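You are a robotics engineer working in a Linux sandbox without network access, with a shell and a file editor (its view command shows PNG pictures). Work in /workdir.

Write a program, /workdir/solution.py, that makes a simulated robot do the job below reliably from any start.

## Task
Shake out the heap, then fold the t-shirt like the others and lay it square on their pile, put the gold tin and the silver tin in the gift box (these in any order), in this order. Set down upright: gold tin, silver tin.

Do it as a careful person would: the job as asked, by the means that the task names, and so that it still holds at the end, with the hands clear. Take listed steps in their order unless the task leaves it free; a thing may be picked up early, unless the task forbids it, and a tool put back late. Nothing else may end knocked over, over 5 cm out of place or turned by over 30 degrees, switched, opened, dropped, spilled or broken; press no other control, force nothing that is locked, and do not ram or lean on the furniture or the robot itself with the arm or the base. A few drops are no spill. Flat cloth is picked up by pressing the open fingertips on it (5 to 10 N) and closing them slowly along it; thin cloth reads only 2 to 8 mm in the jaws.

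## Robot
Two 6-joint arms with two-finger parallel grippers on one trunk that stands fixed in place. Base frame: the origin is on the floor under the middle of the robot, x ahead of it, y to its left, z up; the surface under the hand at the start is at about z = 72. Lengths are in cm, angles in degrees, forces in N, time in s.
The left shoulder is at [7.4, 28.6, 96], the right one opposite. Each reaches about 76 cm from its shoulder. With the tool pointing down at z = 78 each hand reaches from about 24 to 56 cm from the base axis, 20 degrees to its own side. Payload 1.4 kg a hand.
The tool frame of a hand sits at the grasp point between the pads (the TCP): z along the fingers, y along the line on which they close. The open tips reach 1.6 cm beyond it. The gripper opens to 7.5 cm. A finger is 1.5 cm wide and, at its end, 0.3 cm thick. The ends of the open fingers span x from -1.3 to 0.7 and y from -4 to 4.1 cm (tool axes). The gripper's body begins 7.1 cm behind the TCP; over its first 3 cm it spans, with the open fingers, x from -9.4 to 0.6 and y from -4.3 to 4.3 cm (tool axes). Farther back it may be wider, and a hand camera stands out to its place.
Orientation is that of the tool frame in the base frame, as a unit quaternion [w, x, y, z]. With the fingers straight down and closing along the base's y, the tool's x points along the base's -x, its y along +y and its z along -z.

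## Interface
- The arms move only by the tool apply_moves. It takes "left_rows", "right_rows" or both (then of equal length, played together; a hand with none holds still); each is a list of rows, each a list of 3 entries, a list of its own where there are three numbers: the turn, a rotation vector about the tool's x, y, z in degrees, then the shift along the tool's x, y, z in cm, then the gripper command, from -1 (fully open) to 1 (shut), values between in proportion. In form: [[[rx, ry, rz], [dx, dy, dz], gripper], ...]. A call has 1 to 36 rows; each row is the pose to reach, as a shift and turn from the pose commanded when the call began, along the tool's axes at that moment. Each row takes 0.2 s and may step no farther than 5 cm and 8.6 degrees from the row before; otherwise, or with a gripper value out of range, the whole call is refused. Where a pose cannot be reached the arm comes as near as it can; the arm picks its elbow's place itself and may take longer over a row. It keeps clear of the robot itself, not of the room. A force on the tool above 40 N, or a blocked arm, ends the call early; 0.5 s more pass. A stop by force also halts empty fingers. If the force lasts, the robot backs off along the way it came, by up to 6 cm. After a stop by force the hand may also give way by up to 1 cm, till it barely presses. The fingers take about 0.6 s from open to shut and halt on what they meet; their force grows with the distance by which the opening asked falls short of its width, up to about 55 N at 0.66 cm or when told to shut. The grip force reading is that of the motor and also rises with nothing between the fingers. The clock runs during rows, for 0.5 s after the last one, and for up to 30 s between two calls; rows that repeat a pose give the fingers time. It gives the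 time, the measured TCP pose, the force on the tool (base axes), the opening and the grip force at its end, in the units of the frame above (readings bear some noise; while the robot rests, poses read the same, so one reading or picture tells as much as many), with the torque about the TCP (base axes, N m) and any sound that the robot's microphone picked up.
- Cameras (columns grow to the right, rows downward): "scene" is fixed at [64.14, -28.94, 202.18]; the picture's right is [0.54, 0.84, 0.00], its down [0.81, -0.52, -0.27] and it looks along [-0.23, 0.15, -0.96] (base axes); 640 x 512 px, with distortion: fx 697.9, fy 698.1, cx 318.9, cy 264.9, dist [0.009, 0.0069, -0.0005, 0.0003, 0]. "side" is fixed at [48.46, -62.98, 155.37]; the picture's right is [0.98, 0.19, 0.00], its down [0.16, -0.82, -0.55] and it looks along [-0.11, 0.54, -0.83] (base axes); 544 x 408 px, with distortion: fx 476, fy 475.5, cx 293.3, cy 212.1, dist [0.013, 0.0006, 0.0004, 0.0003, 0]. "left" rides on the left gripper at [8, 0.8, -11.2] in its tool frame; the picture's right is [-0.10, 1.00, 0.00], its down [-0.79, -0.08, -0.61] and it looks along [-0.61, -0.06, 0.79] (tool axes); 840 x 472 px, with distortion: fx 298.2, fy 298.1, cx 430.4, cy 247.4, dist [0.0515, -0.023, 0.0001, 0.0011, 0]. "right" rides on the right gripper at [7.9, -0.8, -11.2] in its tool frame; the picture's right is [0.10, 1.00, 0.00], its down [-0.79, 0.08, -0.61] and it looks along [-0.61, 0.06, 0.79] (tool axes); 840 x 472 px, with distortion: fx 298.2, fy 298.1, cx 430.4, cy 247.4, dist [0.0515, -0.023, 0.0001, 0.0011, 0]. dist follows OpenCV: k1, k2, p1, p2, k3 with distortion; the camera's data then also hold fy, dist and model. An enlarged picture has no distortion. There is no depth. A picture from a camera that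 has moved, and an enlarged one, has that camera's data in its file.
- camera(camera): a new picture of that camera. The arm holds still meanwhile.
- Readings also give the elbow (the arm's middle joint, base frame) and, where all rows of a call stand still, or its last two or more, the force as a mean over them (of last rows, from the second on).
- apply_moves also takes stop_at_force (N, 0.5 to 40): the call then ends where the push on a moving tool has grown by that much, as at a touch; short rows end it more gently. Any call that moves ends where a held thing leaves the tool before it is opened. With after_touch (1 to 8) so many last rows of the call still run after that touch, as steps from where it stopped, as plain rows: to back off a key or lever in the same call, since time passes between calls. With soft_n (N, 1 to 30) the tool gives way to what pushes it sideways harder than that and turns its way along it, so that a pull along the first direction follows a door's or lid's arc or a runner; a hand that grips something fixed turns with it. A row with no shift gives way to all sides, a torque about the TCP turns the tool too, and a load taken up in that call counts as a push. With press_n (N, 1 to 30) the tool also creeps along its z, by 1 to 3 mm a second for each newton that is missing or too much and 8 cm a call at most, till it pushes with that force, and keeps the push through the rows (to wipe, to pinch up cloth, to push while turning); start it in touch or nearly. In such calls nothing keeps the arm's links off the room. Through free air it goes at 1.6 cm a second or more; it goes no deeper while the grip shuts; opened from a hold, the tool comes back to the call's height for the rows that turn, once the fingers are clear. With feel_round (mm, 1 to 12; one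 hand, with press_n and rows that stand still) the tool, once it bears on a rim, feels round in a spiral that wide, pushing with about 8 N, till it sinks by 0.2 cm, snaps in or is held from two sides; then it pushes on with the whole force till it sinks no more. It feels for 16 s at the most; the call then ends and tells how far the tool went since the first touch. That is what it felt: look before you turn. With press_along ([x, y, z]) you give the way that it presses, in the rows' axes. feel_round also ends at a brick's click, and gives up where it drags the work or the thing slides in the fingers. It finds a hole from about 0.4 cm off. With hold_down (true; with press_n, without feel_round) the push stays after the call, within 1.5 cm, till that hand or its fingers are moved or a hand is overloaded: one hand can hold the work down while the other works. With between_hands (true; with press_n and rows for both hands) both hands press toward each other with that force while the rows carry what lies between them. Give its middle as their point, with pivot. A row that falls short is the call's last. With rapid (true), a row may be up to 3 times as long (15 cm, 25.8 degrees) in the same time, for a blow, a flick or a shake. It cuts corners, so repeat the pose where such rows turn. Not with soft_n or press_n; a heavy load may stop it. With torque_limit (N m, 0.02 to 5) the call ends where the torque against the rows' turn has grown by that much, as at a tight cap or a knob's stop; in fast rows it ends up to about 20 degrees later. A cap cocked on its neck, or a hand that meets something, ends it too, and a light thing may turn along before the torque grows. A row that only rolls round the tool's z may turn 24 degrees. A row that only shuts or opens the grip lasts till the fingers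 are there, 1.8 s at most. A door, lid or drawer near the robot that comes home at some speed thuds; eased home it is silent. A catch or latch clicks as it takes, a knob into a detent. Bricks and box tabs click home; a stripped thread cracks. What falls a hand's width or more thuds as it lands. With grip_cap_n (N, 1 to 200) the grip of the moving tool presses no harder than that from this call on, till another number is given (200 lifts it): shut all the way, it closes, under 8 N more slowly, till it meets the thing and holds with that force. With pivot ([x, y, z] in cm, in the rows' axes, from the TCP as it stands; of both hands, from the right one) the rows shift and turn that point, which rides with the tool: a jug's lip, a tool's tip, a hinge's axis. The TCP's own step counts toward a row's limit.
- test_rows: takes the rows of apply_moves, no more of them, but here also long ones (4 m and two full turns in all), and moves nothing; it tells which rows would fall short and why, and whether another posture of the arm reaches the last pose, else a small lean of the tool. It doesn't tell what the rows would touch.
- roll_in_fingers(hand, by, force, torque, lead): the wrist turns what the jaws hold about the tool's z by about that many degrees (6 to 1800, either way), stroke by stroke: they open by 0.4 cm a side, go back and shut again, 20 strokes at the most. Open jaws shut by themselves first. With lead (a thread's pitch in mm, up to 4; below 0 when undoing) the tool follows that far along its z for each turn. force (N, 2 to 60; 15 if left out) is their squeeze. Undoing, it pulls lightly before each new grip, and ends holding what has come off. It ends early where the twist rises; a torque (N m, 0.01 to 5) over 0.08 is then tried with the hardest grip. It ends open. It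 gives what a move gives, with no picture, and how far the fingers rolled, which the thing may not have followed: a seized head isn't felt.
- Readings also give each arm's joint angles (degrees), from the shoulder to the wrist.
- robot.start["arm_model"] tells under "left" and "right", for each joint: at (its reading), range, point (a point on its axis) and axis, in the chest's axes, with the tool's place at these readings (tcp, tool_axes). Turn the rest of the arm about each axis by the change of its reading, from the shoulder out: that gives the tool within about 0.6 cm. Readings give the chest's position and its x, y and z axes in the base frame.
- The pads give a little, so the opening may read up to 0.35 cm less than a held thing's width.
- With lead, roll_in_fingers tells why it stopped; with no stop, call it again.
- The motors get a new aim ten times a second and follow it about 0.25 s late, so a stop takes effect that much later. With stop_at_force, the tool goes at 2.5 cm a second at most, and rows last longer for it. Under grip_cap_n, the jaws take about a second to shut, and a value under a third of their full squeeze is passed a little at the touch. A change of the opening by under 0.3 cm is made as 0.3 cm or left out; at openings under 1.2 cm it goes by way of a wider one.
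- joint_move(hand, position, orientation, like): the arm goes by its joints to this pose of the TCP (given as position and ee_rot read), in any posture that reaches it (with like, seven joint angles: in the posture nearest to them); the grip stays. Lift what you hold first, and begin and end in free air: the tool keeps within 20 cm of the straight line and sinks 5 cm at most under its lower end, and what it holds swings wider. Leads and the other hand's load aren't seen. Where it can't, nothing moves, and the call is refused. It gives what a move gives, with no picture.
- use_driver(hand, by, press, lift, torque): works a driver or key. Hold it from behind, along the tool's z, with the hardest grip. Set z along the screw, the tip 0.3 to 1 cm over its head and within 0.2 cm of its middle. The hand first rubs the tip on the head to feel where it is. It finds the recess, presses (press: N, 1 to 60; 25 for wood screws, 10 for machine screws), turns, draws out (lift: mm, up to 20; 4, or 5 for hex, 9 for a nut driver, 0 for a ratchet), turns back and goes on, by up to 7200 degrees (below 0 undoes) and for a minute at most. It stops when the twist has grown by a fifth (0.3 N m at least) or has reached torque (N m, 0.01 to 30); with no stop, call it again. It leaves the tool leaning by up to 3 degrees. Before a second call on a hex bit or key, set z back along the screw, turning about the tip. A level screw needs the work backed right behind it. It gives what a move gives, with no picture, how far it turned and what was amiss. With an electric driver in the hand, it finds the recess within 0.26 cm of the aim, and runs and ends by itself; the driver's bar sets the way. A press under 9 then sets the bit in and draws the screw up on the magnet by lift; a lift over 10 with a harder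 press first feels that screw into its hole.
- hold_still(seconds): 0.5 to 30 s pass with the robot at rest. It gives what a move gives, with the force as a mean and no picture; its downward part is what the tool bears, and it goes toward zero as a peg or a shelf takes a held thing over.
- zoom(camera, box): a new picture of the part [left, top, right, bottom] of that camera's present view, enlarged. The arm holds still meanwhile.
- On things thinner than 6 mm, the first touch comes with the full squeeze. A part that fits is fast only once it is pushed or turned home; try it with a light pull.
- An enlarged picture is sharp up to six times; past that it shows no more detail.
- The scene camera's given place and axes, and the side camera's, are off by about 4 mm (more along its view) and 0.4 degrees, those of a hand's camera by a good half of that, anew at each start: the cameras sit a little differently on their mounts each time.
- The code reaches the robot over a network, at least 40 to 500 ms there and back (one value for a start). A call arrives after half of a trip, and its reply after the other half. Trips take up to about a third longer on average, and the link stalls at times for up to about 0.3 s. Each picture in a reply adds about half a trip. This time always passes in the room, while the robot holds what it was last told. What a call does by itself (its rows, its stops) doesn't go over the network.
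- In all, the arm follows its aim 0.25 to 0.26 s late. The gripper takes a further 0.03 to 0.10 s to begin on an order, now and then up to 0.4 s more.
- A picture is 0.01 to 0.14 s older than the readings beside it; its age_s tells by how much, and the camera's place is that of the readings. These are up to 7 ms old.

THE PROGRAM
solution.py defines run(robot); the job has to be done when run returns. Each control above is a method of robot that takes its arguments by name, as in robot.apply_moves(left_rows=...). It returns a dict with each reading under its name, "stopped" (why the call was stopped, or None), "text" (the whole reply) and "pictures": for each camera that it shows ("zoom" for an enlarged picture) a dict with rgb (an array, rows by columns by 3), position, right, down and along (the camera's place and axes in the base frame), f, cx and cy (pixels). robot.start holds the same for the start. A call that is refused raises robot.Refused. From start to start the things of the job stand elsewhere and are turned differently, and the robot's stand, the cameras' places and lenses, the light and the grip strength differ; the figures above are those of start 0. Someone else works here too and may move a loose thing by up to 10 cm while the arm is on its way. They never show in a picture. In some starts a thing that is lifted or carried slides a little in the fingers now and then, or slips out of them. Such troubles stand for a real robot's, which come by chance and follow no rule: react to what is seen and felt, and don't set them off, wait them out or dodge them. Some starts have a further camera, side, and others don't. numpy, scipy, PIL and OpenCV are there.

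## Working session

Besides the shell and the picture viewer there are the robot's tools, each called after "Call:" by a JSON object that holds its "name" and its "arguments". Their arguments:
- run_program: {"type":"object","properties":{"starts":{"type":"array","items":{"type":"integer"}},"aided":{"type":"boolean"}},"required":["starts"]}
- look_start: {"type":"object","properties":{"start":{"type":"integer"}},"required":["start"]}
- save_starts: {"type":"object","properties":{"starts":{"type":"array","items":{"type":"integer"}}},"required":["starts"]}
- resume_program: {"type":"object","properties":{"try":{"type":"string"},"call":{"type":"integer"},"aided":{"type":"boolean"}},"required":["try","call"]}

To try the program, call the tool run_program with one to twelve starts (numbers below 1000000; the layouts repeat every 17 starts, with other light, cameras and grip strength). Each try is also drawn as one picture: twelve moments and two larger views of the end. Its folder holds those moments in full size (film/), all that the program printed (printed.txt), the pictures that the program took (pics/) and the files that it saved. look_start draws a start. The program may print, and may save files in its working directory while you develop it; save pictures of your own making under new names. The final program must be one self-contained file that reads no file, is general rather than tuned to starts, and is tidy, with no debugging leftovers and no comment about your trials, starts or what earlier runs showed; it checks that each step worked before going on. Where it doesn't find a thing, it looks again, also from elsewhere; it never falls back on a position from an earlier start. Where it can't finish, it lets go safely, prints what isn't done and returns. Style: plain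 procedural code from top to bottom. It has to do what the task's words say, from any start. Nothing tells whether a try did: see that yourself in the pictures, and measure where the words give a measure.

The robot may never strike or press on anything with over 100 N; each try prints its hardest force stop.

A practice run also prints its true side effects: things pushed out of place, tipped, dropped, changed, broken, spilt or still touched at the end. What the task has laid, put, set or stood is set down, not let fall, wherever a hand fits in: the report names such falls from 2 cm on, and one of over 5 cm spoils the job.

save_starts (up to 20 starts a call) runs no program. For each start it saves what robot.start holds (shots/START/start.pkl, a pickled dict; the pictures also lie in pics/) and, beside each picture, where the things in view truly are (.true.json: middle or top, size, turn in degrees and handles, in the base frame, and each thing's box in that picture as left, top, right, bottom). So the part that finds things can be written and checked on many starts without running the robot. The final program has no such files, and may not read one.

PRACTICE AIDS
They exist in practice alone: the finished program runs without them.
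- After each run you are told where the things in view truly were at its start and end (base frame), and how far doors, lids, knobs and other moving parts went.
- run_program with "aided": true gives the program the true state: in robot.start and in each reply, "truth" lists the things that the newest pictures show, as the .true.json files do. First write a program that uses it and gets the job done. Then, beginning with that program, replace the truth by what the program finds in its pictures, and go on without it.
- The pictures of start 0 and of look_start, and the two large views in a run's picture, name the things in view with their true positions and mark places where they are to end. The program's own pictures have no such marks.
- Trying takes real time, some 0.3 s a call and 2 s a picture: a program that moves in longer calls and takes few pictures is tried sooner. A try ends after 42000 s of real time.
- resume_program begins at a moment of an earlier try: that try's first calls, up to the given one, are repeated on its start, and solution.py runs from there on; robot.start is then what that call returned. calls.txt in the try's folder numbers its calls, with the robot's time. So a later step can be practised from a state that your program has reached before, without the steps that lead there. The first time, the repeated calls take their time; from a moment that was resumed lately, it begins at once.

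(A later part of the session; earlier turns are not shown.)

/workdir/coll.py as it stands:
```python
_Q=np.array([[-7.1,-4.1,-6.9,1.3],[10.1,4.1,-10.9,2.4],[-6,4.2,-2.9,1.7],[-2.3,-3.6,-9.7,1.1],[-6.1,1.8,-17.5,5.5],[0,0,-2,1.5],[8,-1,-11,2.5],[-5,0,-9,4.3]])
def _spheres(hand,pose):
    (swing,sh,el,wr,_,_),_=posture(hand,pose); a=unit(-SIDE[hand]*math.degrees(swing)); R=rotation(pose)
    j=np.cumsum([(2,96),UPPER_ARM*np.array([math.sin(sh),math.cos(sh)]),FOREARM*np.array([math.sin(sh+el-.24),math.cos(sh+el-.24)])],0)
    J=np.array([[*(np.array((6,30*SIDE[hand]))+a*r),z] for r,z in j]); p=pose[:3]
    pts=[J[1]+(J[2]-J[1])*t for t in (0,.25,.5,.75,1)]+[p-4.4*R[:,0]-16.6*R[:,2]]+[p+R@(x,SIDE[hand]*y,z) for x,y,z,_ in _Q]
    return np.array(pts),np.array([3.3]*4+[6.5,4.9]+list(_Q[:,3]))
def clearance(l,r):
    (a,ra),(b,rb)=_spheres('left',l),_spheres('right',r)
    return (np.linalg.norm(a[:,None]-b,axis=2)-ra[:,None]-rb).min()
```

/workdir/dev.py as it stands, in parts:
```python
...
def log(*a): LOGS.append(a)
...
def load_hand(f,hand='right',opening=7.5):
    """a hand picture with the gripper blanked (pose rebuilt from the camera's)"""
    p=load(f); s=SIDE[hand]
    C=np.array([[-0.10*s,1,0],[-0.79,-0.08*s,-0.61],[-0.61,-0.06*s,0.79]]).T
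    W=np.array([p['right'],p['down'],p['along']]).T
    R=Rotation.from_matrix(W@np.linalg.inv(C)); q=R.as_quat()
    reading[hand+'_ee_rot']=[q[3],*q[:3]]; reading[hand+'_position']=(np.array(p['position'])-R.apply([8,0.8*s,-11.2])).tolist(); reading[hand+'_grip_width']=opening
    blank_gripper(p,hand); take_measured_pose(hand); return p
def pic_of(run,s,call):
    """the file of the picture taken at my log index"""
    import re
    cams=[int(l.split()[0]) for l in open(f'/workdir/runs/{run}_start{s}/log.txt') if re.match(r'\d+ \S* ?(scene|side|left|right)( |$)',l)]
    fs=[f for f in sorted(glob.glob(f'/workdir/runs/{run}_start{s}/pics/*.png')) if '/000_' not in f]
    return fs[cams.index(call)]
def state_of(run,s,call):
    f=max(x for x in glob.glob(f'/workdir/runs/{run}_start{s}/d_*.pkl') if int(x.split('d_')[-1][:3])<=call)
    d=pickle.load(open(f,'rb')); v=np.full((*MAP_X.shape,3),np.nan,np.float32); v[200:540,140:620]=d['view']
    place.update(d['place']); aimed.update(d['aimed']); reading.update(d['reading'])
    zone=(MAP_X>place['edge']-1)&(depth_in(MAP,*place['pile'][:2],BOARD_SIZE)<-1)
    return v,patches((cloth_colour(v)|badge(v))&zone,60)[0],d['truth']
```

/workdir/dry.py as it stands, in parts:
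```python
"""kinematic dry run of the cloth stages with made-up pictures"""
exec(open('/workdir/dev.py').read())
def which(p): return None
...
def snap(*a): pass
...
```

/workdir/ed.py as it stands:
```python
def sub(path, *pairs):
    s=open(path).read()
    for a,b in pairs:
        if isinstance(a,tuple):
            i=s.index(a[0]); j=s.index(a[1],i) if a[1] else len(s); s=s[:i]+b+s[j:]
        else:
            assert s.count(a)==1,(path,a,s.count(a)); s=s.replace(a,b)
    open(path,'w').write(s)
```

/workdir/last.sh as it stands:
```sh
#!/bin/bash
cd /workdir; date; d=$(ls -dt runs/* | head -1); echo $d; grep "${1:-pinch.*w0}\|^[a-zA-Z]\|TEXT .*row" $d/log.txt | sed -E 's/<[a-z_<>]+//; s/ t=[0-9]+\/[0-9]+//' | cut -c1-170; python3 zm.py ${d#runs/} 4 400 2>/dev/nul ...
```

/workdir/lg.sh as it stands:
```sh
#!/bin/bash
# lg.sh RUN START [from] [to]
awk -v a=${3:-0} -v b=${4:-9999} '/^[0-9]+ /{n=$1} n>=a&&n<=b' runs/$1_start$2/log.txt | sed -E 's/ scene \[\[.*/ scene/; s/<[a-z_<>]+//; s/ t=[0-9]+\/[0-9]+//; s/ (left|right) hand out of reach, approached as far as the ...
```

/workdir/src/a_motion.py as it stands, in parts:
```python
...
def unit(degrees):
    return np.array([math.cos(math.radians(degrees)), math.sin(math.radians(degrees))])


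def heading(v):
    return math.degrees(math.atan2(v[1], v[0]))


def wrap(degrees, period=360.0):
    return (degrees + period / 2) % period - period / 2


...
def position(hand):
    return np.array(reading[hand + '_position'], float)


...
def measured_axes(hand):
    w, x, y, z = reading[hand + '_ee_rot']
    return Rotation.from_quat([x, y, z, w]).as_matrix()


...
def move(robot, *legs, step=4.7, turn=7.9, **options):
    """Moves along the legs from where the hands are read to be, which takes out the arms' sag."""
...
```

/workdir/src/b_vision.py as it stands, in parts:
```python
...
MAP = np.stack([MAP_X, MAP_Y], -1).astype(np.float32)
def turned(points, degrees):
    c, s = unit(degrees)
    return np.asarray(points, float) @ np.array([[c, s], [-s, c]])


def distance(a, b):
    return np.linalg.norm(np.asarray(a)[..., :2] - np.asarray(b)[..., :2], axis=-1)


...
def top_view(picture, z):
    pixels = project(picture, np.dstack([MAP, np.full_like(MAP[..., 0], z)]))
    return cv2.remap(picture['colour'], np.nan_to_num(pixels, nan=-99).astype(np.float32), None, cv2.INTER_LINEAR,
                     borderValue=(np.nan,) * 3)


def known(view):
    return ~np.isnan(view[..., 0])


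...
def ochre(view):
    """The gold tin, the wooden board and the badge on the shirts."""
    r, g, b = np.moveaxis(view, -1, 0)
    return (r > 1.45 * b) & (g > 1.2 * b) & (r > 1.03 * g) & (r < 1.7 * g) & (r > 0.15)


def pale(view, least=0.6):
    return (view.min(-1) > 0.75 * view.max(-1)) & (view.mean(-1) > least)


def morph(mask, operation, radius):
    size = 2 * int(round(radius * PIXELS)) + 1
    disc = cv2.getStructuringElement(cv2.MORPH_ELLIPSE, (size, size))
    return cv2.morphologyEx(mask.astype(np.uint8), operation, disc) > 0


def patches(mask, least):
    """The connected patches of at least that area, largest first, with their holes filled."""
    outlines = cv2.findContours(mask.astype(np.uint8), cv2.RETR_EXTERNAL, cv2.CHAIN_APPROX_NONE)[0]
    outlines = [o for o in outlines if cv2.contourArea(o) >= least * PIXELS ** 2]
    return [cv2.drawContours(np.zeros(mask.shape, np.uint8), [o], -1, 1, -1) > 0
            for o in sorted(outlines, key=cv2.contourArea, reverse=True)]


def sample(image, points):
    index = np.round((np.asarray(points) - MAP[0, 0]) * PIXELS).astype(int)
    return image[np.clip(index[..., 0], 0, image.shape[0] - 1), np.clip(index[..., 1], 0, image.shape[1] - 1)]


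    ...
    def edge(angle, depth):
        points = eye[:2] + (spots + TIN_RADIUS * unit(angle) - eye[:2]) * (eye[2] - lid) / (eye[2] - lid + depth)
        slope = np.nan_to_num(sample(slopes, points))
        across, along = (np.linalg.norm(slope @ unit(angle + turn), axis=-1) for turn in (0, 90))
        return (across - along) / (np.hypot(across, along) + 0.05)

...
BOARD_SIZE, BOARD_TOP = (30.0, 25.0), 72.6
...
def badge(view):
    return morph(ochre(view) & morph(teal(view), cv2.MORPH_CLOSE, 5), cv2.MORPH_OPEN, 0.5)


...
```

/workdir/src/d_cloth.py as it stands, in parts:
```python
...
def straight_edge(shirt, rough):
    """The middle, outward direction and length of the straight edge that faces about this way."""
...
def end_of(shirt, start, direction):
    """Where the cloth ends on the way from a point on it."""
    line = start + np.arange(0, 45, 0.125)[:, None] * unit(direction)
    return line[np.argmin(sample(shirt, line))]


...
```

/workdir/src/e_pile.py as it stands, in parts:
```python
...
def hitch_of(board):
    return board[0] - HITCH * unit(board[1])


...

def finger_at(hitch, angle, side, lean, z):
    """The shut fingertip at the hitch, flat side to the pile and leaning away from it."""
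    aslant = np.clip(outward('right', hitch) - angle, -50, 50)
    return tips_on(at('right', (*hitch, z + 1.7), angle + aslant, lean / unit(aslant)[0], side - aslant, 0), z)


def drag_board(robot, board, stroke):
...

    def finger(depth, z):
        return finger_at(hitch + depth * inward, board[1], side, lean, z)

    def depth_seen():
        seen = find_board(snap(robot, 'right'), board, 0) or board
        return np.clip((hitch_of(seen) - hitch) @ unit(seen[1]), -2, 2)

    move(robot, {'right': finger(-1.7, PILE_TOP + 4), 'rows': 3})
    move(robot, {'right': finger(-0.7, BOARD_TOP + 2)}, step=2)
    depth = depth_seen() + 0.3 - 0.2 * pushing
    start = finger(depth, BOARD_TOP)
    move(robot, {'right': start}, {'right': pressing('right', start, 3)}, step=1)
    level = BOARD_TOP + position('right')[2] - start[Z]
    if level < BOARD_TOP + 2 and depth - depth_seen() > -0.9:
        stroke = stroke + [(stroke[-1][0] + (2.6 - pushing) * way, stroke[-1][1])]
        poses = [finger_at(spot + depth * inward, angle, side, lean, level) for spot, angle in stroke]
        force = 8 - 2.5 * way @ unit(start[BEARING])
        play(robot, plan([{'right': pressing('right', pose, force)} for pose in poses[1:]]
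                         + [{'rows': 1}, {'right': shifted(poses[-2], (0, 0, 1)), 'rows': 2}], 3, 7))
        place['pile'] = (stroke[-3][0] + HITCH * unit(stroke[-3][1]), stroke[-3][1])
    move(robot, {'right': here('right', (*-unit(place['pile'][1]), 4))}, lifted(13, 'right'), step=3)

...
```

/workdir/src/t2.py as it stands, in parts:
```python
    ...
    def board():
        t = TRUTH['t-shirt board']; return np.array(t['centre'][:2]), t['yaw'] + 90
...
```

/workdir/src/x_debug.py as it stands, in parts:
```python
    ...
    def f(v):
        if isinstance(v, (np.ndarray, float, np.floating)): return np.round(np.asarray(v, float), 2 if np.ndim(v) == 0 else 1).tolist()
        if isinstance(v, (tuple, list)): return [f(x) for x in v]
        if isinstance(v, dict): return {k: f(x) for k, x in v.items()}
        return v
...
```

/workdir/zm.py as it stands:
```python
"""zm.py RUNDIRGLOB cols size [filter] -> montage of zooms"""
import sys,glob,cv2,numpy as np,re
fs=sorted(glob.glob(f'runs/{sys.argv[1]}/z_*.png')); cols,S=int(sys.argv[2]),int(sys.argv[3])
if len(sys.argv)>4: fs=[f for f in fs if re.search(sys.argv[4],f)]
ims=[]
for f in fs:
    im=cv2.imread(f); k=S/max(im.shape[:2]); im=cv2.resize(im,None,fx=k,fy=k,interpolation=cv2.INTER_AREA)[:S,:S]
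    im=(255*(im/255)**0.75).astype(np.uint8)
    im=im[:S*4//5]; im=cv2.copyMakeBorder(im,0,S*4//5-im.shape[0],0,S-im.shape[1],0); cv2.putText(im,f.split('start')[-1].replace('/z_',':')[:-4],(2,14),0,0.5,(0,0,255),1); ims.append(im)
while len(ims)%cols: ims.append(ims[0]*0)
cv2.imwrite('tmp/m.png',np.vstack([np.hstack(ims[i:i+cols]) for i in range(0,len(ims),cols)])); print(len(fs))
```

```bash
/workdir/last.sh
```

```text
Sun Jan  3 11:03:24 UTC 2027
runs/044_start1
HALF [60.2, -0.7] 17.15 35.25 [22.5, 25.0, 22.62]
misfit left [55.0, 6.3] [1.5, -2.0] 30.52
6 pinch l 56.0,4.1,76.3,17,22,0 e-0.1,-0.1,-0.3 1° F2,-1,-0 w0.69
misfit right [39.7, 1.6] [0.2, -1.0] 14.58
11 pinch r 39.4,0.4,76.3,17,22,0 e-0.2,-0.6,-1.5 0° F2,2,-2 w0.76
rect [45.0, -10.0] [[48.1, -10.94], [25.37, 24.73], 1.64] badge [44.0, -1.7]
packet [46.5, -11.0] -85.5 [40.5, 0.9]
misfit right [37.8, -18.3] [-0.8, -0.2] 27.8
34 pinch r 40.3,-18.3,76.4,-85,0,0 e-0.8,-0.0,-1.0 1° F1,0,0 w0.79
misfit left [36.1, -2.4] [-0.8, -1.2] 100.11
38 pinch l 38.5,-2.6,76.2,-86,30,0 e-0.2,-0.0,-0.7 1° F-1,-0,1 w0.79
rect [45.0, -10.0] [[47.39, -9.48], [24.98, 25.44], 5.04] badge [42.8, -0.5]
12
```

View /workdir/tmp/m.png

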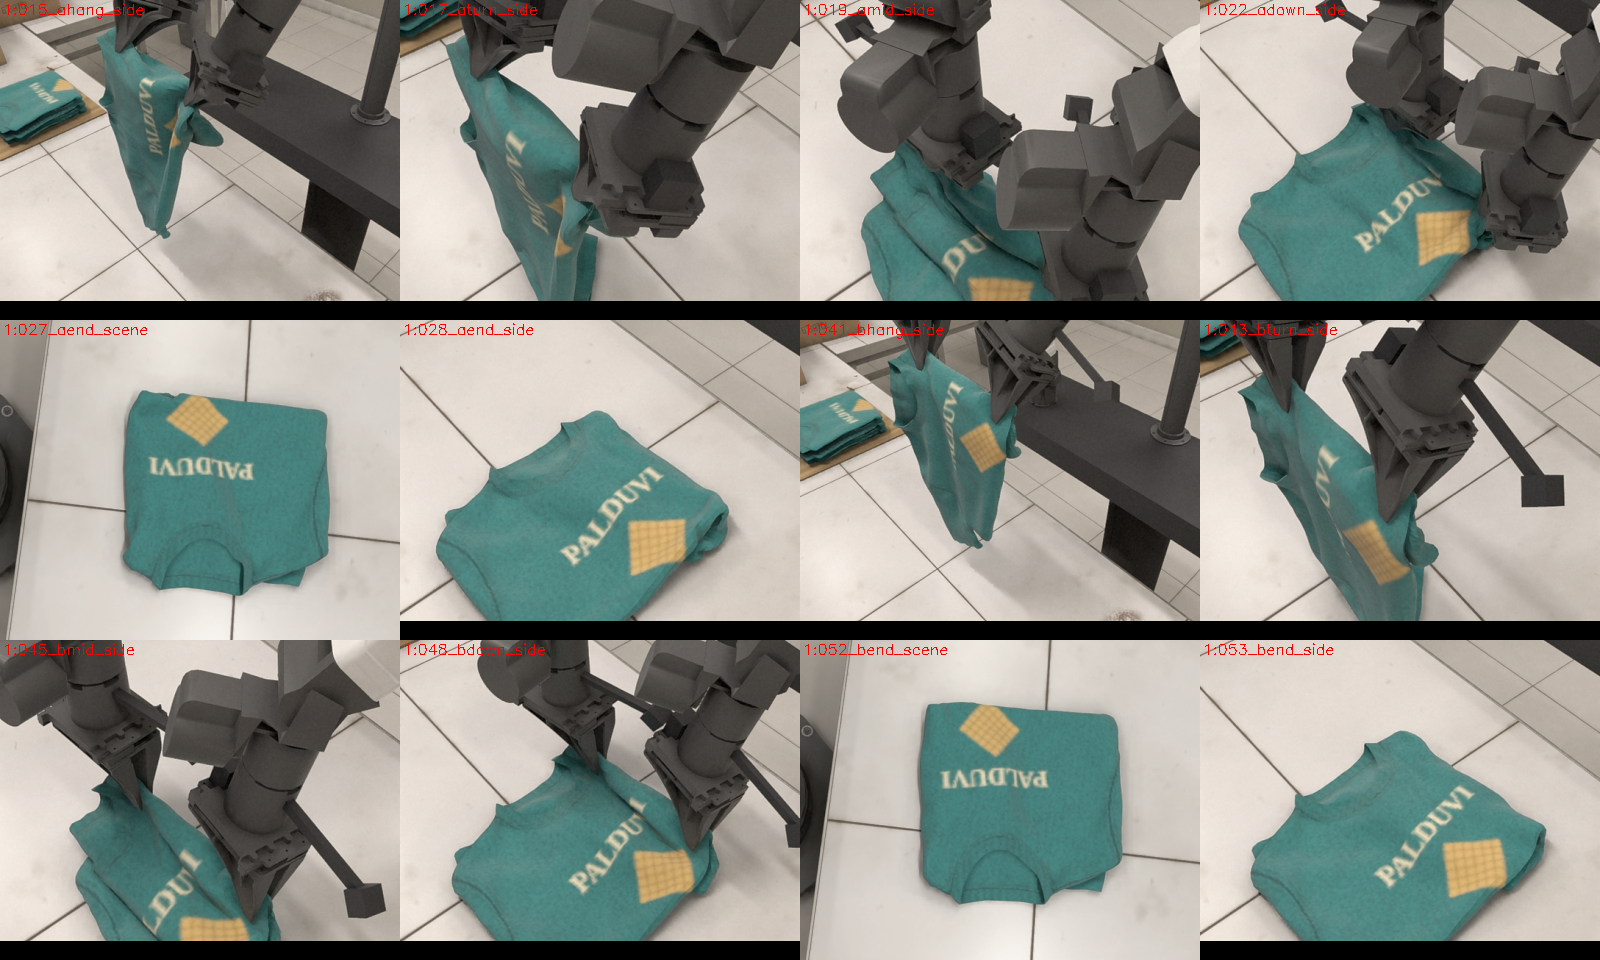

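```bash
cd /workdir
python3 - <<'E'
from ed import sub
sub('src/e_pile.py',
("def finger_at(",'''def hitch_depth(picture, board):
    """How much farther along the board its hitch lies than thought, from a close look at the edge."""
    view, steps = top_view(picture, BOARD_TOP), np.arange(-4, 3, 0.125)
    rays = board[0] + turned(np.dstack(np.meshgrid(steps - BOARD_SIZE[0] / 2, np.arange(-6, 6.1, 0.5))), board[1])
    first = sample(ochre(view), rays).argmax(1)
    bare = sample(pale(view, 0.2), rays[np.arange(len(rays)), np.maximum(first - 6, 0)]) & (first > 0)
    return np.clip(np.median(steps[first[bare]]), -2, 2) if bare.sum() > 2 else 0


def finger_at('''),
(("    def depth_seen():","    move(robot, {'right': finger(-1.7"),""),
("depth = depth_seen() + 0.3","depth = hitch_depth(snap(robot, 'right'), board) + 0.3"),
("depth - depth_seen() > -0.9","depth - hitch_depth(snap(robot, 'right'), board) > -0.9"),
)
exec(open('/workdir/dev.py').read())
import re
for s in (8,28,11,3):
    L=open(f'runs/038_start{s}/log.txt').read().split('\n'); out=[]
    for i,l in enumerate(L):
        if 'depth_seen' in l:
            c=int(l.split()[0]); v=list(map(float,re.findall(r'-?\d+\.?\d*',L[i+1]))); b=(np.array(v[:2]),v[2])
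            p=load_hand(pic_of('038',s,c),'right',0); tip=position('right')+1.6*measured_axes('right')[:,2]
            out.append('%d:%.1f(t%.1f z%.1f)'%(c,hitch_depth(p,b),(tip[:2]-hitch_of(b))@unit(b[1]),tip[2]-BOARD_TOP))
    print(s,' '.join(out[:26]))
E
W=150 ./lg.sh 038 8 134 146 | grep -v TRUE
```

```text
8 35:0.0(t-0.9 z3.6) 37:-0.2(t0.1 z1.6) 44:-0.1(t-0.5 z3.9) 46:-0.2(t-0.0 z0.9) 53:-0.2(t-0.5 z3.2) 55:-0.2(t-0.4 z0.3) 61:-0.2(t-0.5 z3.3) 63:-0.2(t-0.3 z0.4) 70:0.0(t-0.6 z3.1) 72:0.0(t0.1 z0.3) 89:-0.1(t-0.8 z2.9) 91:-0.1(t-0.3 z0.8) 98:0.1(t-0.9 z3.4) 100:0.0(t-0.6 z0.6) 107:0.0(t-0.7 z3.3) 109:0.0(t-0.1 z0.5) 116:0.2(t-0.5 z3.6) 118:0.1(t0.0 z0.8) 125:-0.2(t-0.7 z4.1) 127:-0.5(t-0.1 z1.2) 134:-0.5(t-1.0 z3.6) 136:-0.6(t-0.5 z1.3) 143:-0.6(t-0.8 z3.9) 145:-0.9(t-0.5 z1.3) 152:-0.8(t-0.9 z3.9) 154:-0.9(t-0.7 z1.3)
28 40:-0.4(t-0.8 z2.6) 42:-0.4(t-0.4 z0.3) 49:-0.1(t-0.7 z3.4) 51:0.1(t1.6 z0.0) 58:1.0(t-0.5 z2.8) 60:1.0(t0.6 z-0.1) 67:0.1(t-0.7 z2.7) 69:-2.0(t0.6 z0.1) 76:0.8(t-0.6 z3.0) 78:0.6(t0.8 z0.2) 85:0.8(t-0.8 z2.9) 87:0.6(t0.9 z0.2) 94:0.8(t-0.7 z2.9) 96:0.6(t0.8 z0.2) 103:0.8(t-0.7 z3.0) 105:0.6(t0.9 z0.2) 112:0.6(t-0.7 z2.8) 114:0.5(t0.6 z0.2) 121:0.9(t-0.8 z3.0) 123:0.8(t-0.1 z0.2) 140:0.8(t-0.6 z2.9) 142:0.6(t-0.3 z0.2) 149:0.1(t-0.5 z2.8) 151:0.0(t-0.6 z-0.2) 158:0.4(t-0.3 z3.3) 160:0.4(t-0.3 z-0.2)
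11 159:-0.6(t-0.8 z2.5) 161:-0.6(t-0.9 z0.3) 168:-0.5(t-0.5 z3.4) 170:-0.4(t-0.2 z0.1) 177:0.8(t-0.4 z2.6) 179:0.9(t0.2 z-0.0) 186:0.8(t-0.7 z2.9) 188:0.8(t0.6 z0.1) 195:0.5(t-0.7 z3.1) 197:0.5(t1.4 z0.2)
3 142:0.2(t-0.7 z3.5) 144:-0.1(t0.3 z0.7) 151:-0.4(t-0.4 z3.3) 153:-0.5(t-0.6 z-0.1) 160:0.1(t-0.7 z2.9) 162:0.2(t-0.1 z-0.1) 169:0.4(t-0.6 z2.8) 171:0.5(t0.6 z-0.0) 177:0.2(t-0.7 z3.0) 179:0.5(t0.4 z-0.0) 185:0.2(t-0.9 z3.1) 187:0.5(t0.6 z-0.0) 193:0.2(t-0.9 z2.9) 195:0.5(t0.4 z-0.0) 201:0.4(t-0.7 z2.8) 203:0.5(t0.6 z-0.0) 209:0.2(t-0.8 z2.9) 211:0.5(t0.4 z-0.0) 217:0.4(t-0.8 z2.8) 219:0.5(t0.6 z-0.0)
134 depth_seen right
board [[48.0, -83.5], -16.86] [[45.8, -87.0], -21.36] 7.77
135 drag_board r 33.5,-77.6,72.8,-60,22,-47 e0.4,-1.5,2.5 2° F-2,1,8 w0.00
136 depth_seen right
board [[48.0, -83.5], -16.86] [[43.8, -89.2], -28.86] 7.17
137 drag_board r 31.4,-80.6,76.2,-63,28,-40 e1.0,0.1,-0.6 3° F2,-1,3 w0.00
138 drag_board r 32.5,-80.5,88.6,-63,28,-40 e-0.6,-0.4,-0.6 2° F-0,1,0 w0.00
139 slide_board r 27.7,-71.7,88.0,-63,8,0 e-0.1,-0.3,0.2 1° F2,-4,1 w7.49
140 slide_board right
board [[46.1, -84.4], -13.24] [[47.8, -83.8], -16.24] 8.35
141 drag_board r 32.5,-78.8,84.5,-61,25,-45 e0.0,0.5,0.0 2° F2,-2,1 w0.00
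142 drag_board r 33.5,-79.1,76.4,-61,25,-45 e-0.2,-0.4,1.5 1° F0,-0,1 w0.00
143 depth_seen right
board [[47.8, -83.8], -16.24] [[45.8, -87.2], -18.24] 7.43
144 drag_board r 33.2,-78.0,72.7,-61,22,-46 e0.4,-1.4,2.5 3° F-1,1,10 w0.00
145 depth_seen right
board [[47.8, -83.8], -16.24] [[43.8, -89.5], -27.24] 6.3
146 drag_board r 31.5,-80.6,76.3,-63,28,-40 e1.1,0.4,-0.7 3° F2,-2,2 w0.00
```

```bash
cd /workdir && for s in 3 28 8 11 9 12; do echo -n "$s: "; grep -A1 "slide_board[a-z_<]* right" runs/038_start$s/log.txt | grep ^board | sed -E 's/board \[\[([^]]*)\], ([^]]*)\] \[\[([^]]*)\], ([^]]*)\].*/(\1 \2>\3 \4)/; s/,//g; s/\.[0-9]+//g' | tr '\n' ' '; echo; done; W=150 ./lg.sh 038 3 183 190
```

```text
3: (41 -68 -15>42 -69 -11) (46 -62 -33>49 -60 -31) (48 -50 -48>48 -48 -49) (46 -38 -60>45 -39 -61) (45 -39 -61>45 -39 -61) (45 -39 -61>45 -39 -61) (45 -39 -61>45 -39 -61) (45 -39 -61>45 -39 -61) (45 -39 -61>45 -39 -61) (45 -39 -61>45 -39 -61) 
28: (54 -73 15>56 -71 17) (49 -65 -2>47 -63 -5) (44 -55 -24>45 -52 -25) (44 -43 -43>45 -43 -41) (46 -38 -52>47 -39 -50) (46 -37 -52>46 -37 -51) (46 -37 -51>46 -37 -51) (46 -37 -51>46 -37 -52) (46 -37 -52>46 -37 -51) (46 -37 -52>47 -38 -57) (46 -38 -55>46 -38 -54) (46 -38 -54>46 -38 -54) (47 -47 -37>48 -50 -37) (50 -59 -18>52 -59 -24) (53 -68 -2>56 -70 -8) (56 -74 2>59 -74 -0) (57 -75 1>58 -74 2) (57 -75 2>57 -74 3) (57 -74 3>57 -74 3) (57 -74 3>57 -74 3) (57 -74 3>57 -74 3) (57 -74 3>57 -74 3) (57 -74 3>57 -74 3) (57 -74 3>57 -74 3) (57 -74 3>57 -74 3) (57 -74 3>57 -74 3) (57 -74 3>57 -74 3) 
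8: (46 -83 -4>46 -81 -1) (49 -73 -24>51 -71 -21) (50 -61 -39>51 -59 -41) (51 -59 -41>50 -59 -42) (47 -50 -52>47 -49 -52) (45 -40 -60>45 -39 -61) (45 -39 -61>45 -39 -61) (51 -47 -65>52 -49 -67) (52 -58 -56>53 -60 -57) (50 -68 -37>51 -71 -40) (46 -78 -17>49 -80 -22) (46 -83 -12>48 -83 -16) (46 -84 -13>47 -83 -16) (46 -84 -13>47 -83 -15) (46 -84 -12>47 -83 -16) (46 -84 -13>47 -83 -16) (46 -84 -13>47 -83 -16) (46 -84 -13>47 -84 -15) (46 -84 -13>47 -83 -15) (46 -84 -13>47 -84 -16) (46 -84 -13>47 -84 -15) (46 -84 -13>47 -84 -15) 
11: (54 -74 16>56 -72 17) (49 -65 -2>48 -65 -5) (45 -56 -25>44 -54 -27) (44 -45 -46>46 -44 -46) (46 -39 -54>47 -38 -53) (46 -37 -53>46 -38 -53) 
9: (42 -71 -19>41 -70 -19) (46 -62 -43>49 -60 -39) (49 -60 -39>49 -60 -39) (48 -50 -55>49 -49 -54) (46 -39 -61>46 -37 -62) (44 -33 -64>44 -33 -63) 
12: (36 -77 -25>38 -78 -22) (45 -73 -45>49 -72 -41) (50 -62 -60>51 -62 -61) (50 -51 -69>51 -51 -72) (47 -41 -71>47 -39 -73) (43 -34 -69>43 -33 -70) (43 -33 -70>43 -33 -70) (50 -41 -84>51 -43 -84) (51 -43 -84>51 -43 -85) (50 -53 -78>51 -54 -77) (48 -63 -62>49 -65 -62) (44 -72 -41>44 -75 -43) (38 -78 -27>40 -79 -30) (38 -79 -26>39 -79 -28) 
183 drag_board r 37.4,-25.2,84.5,-12,26,40 e0.0,-0.0,-0.2 1° F0,-1,-1 w0.00
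184 drag_board r 37.9,-26.1,76.3,-12,26,40 e0.4,0.3,0.7 1° F-0,0,1 w0.00
185 depth_seen right
board [[45.5, -39.0], -61.62] [[38.5, -43.0], -61.62] 1.95
186 drag_board r 37.6,-27.5,73.8,-12,24,40 e0.5,-0.0,0.1 2° F-1,-0,1 w0.00
187 depth_seen right
board [[45.5, -39.0], -61.62] [[38.5, -43.8], -83.62] 1.02
188 drag_board r 38.1,-27.5,86.9,-12,24,40 e-1.2,-0.2,-1.0 0° F0,0,-2 w0.00
189 slide_board r 35.0,-27.2,88.0,5,0,0 e0.2,0.0,0.5 1° F-2,0,-0 w7.50
190 slide_board right
board [[45.5, -39.0], -61.62] [[45.5, -39.0], -61.62] 9.39
```

```bash
cd /workdir && cat > tmp/pr.py <<'E'
exec(open('/workdir/dev.py').read())
def lettering(view, shirt):
    inside = morph(shirt, cv2.MORPH_ERODE, 0.75) & known(view)
    mark = badge(view) & shirt
    shade = np.nan_to_num(view[..., 0])
    light = inside & ~morph(mark, cv2.MORPH_DILATE, 0.75) & (shade > np.median(shade[inside]) + 0.17)
    found = patches(morph(light, cv2.MORPH_CLOSE, 1), 8)
    if not found or not mark.any(): return None
    points = MAP[found[0]]
    along = np.linalg.svd(points - points.mean(0), full_matrices=False)[2][0]
    rough = heading(points.mean(0) - MAP[mark].mean(0))
    upward = rough + wrap(heading(along) + 90 - rough, 180)
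    local = turned(points, -upward)
    return turned((local.min(0) + local.max(0)) / 2, upward), upward, np.ptp(local, axis=0), MAP[mark].mean(0)
for run,s,c in (('038',1,108),('038',5,120),('038',6,105),('038',6,208),('038',3,116),('038',9,132),('038',11,134),('038',11,154),('038',2,160),('039',11,28),('039',11,53),('040',1,29),('042',1,30),('044',1,29),('044',1,54)):
    v,m,t=state_of(run,s,c); m=patches(morph(m,cv2.MORPH_CLOSE,.5),60)[0]; r=lettering(v,m)
    if r: print(run,s,c,'size',r[2].round(1),'up %.1f'%r[1],'neck',turned(np.array(t['neck'][:2])-r[0],-r[1]).round(1),'badge',turned(r[3]-r[0],-r[1]).round(1),'top %.1f foot %.1f'%(distance(end_of(m,r[0],r[1]),r[0]),distance(end_of(m,r[0],r[1]+180),r[0])),'skew %.1f'%wrap(straight_edge(m,r[1]+180)[1]-r[1]-180))
    else: print(run,s,c,None)
E
python3 tmp/pr.py
```

```text
038 1 108 None
038 5 120 size [ 2.7 13.8] up -166.8 neck [14.9  0.7] badge [-6.1  0.4] top 14.5 foot 8.2 skew 2.0
038 6 105 None
038 6 208 None
038 3 116 size [ 2.6 13.5] up -157.1 neck [14.2  0. ] badge [-6.3  0. ] top 14.5 foot 8.4 skew -1.7
038 9 132 size [ 2.5 13.7] up -161.9 neck [15.9  0.1] badge [-6.4  0.5] top 15.4 foot 10.5 skew -1.8
038 11 134 size [ 2.5 13.8] up -158.9 neck [14.1 -2.3] badge [-6.2  0.3] top 14.1 foot 9.0 skew -7.3
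038 11 154 size [ 2.5 13.4] up -65.9 neck [13.3 -1.7] badge [-6.3 -0.4] top 14.5 foot 8.9 skew -4.7
038 2 160 None
039 11 28 size [ 2.7 13.5] up -74.2 neck [13.6 -1.5] badge [-6.  -0.4] top 14.6 foot 8.4 skew -2.7
039 11 53 size [2.5 9.1] up -82.4 neck [14.   0.2] badge [-6.1  1.6] top 16.2 foot 8.2 skew -6.8
040 1 29 None
042 1 30 None
044 1 29 None
044 1 54 None
```

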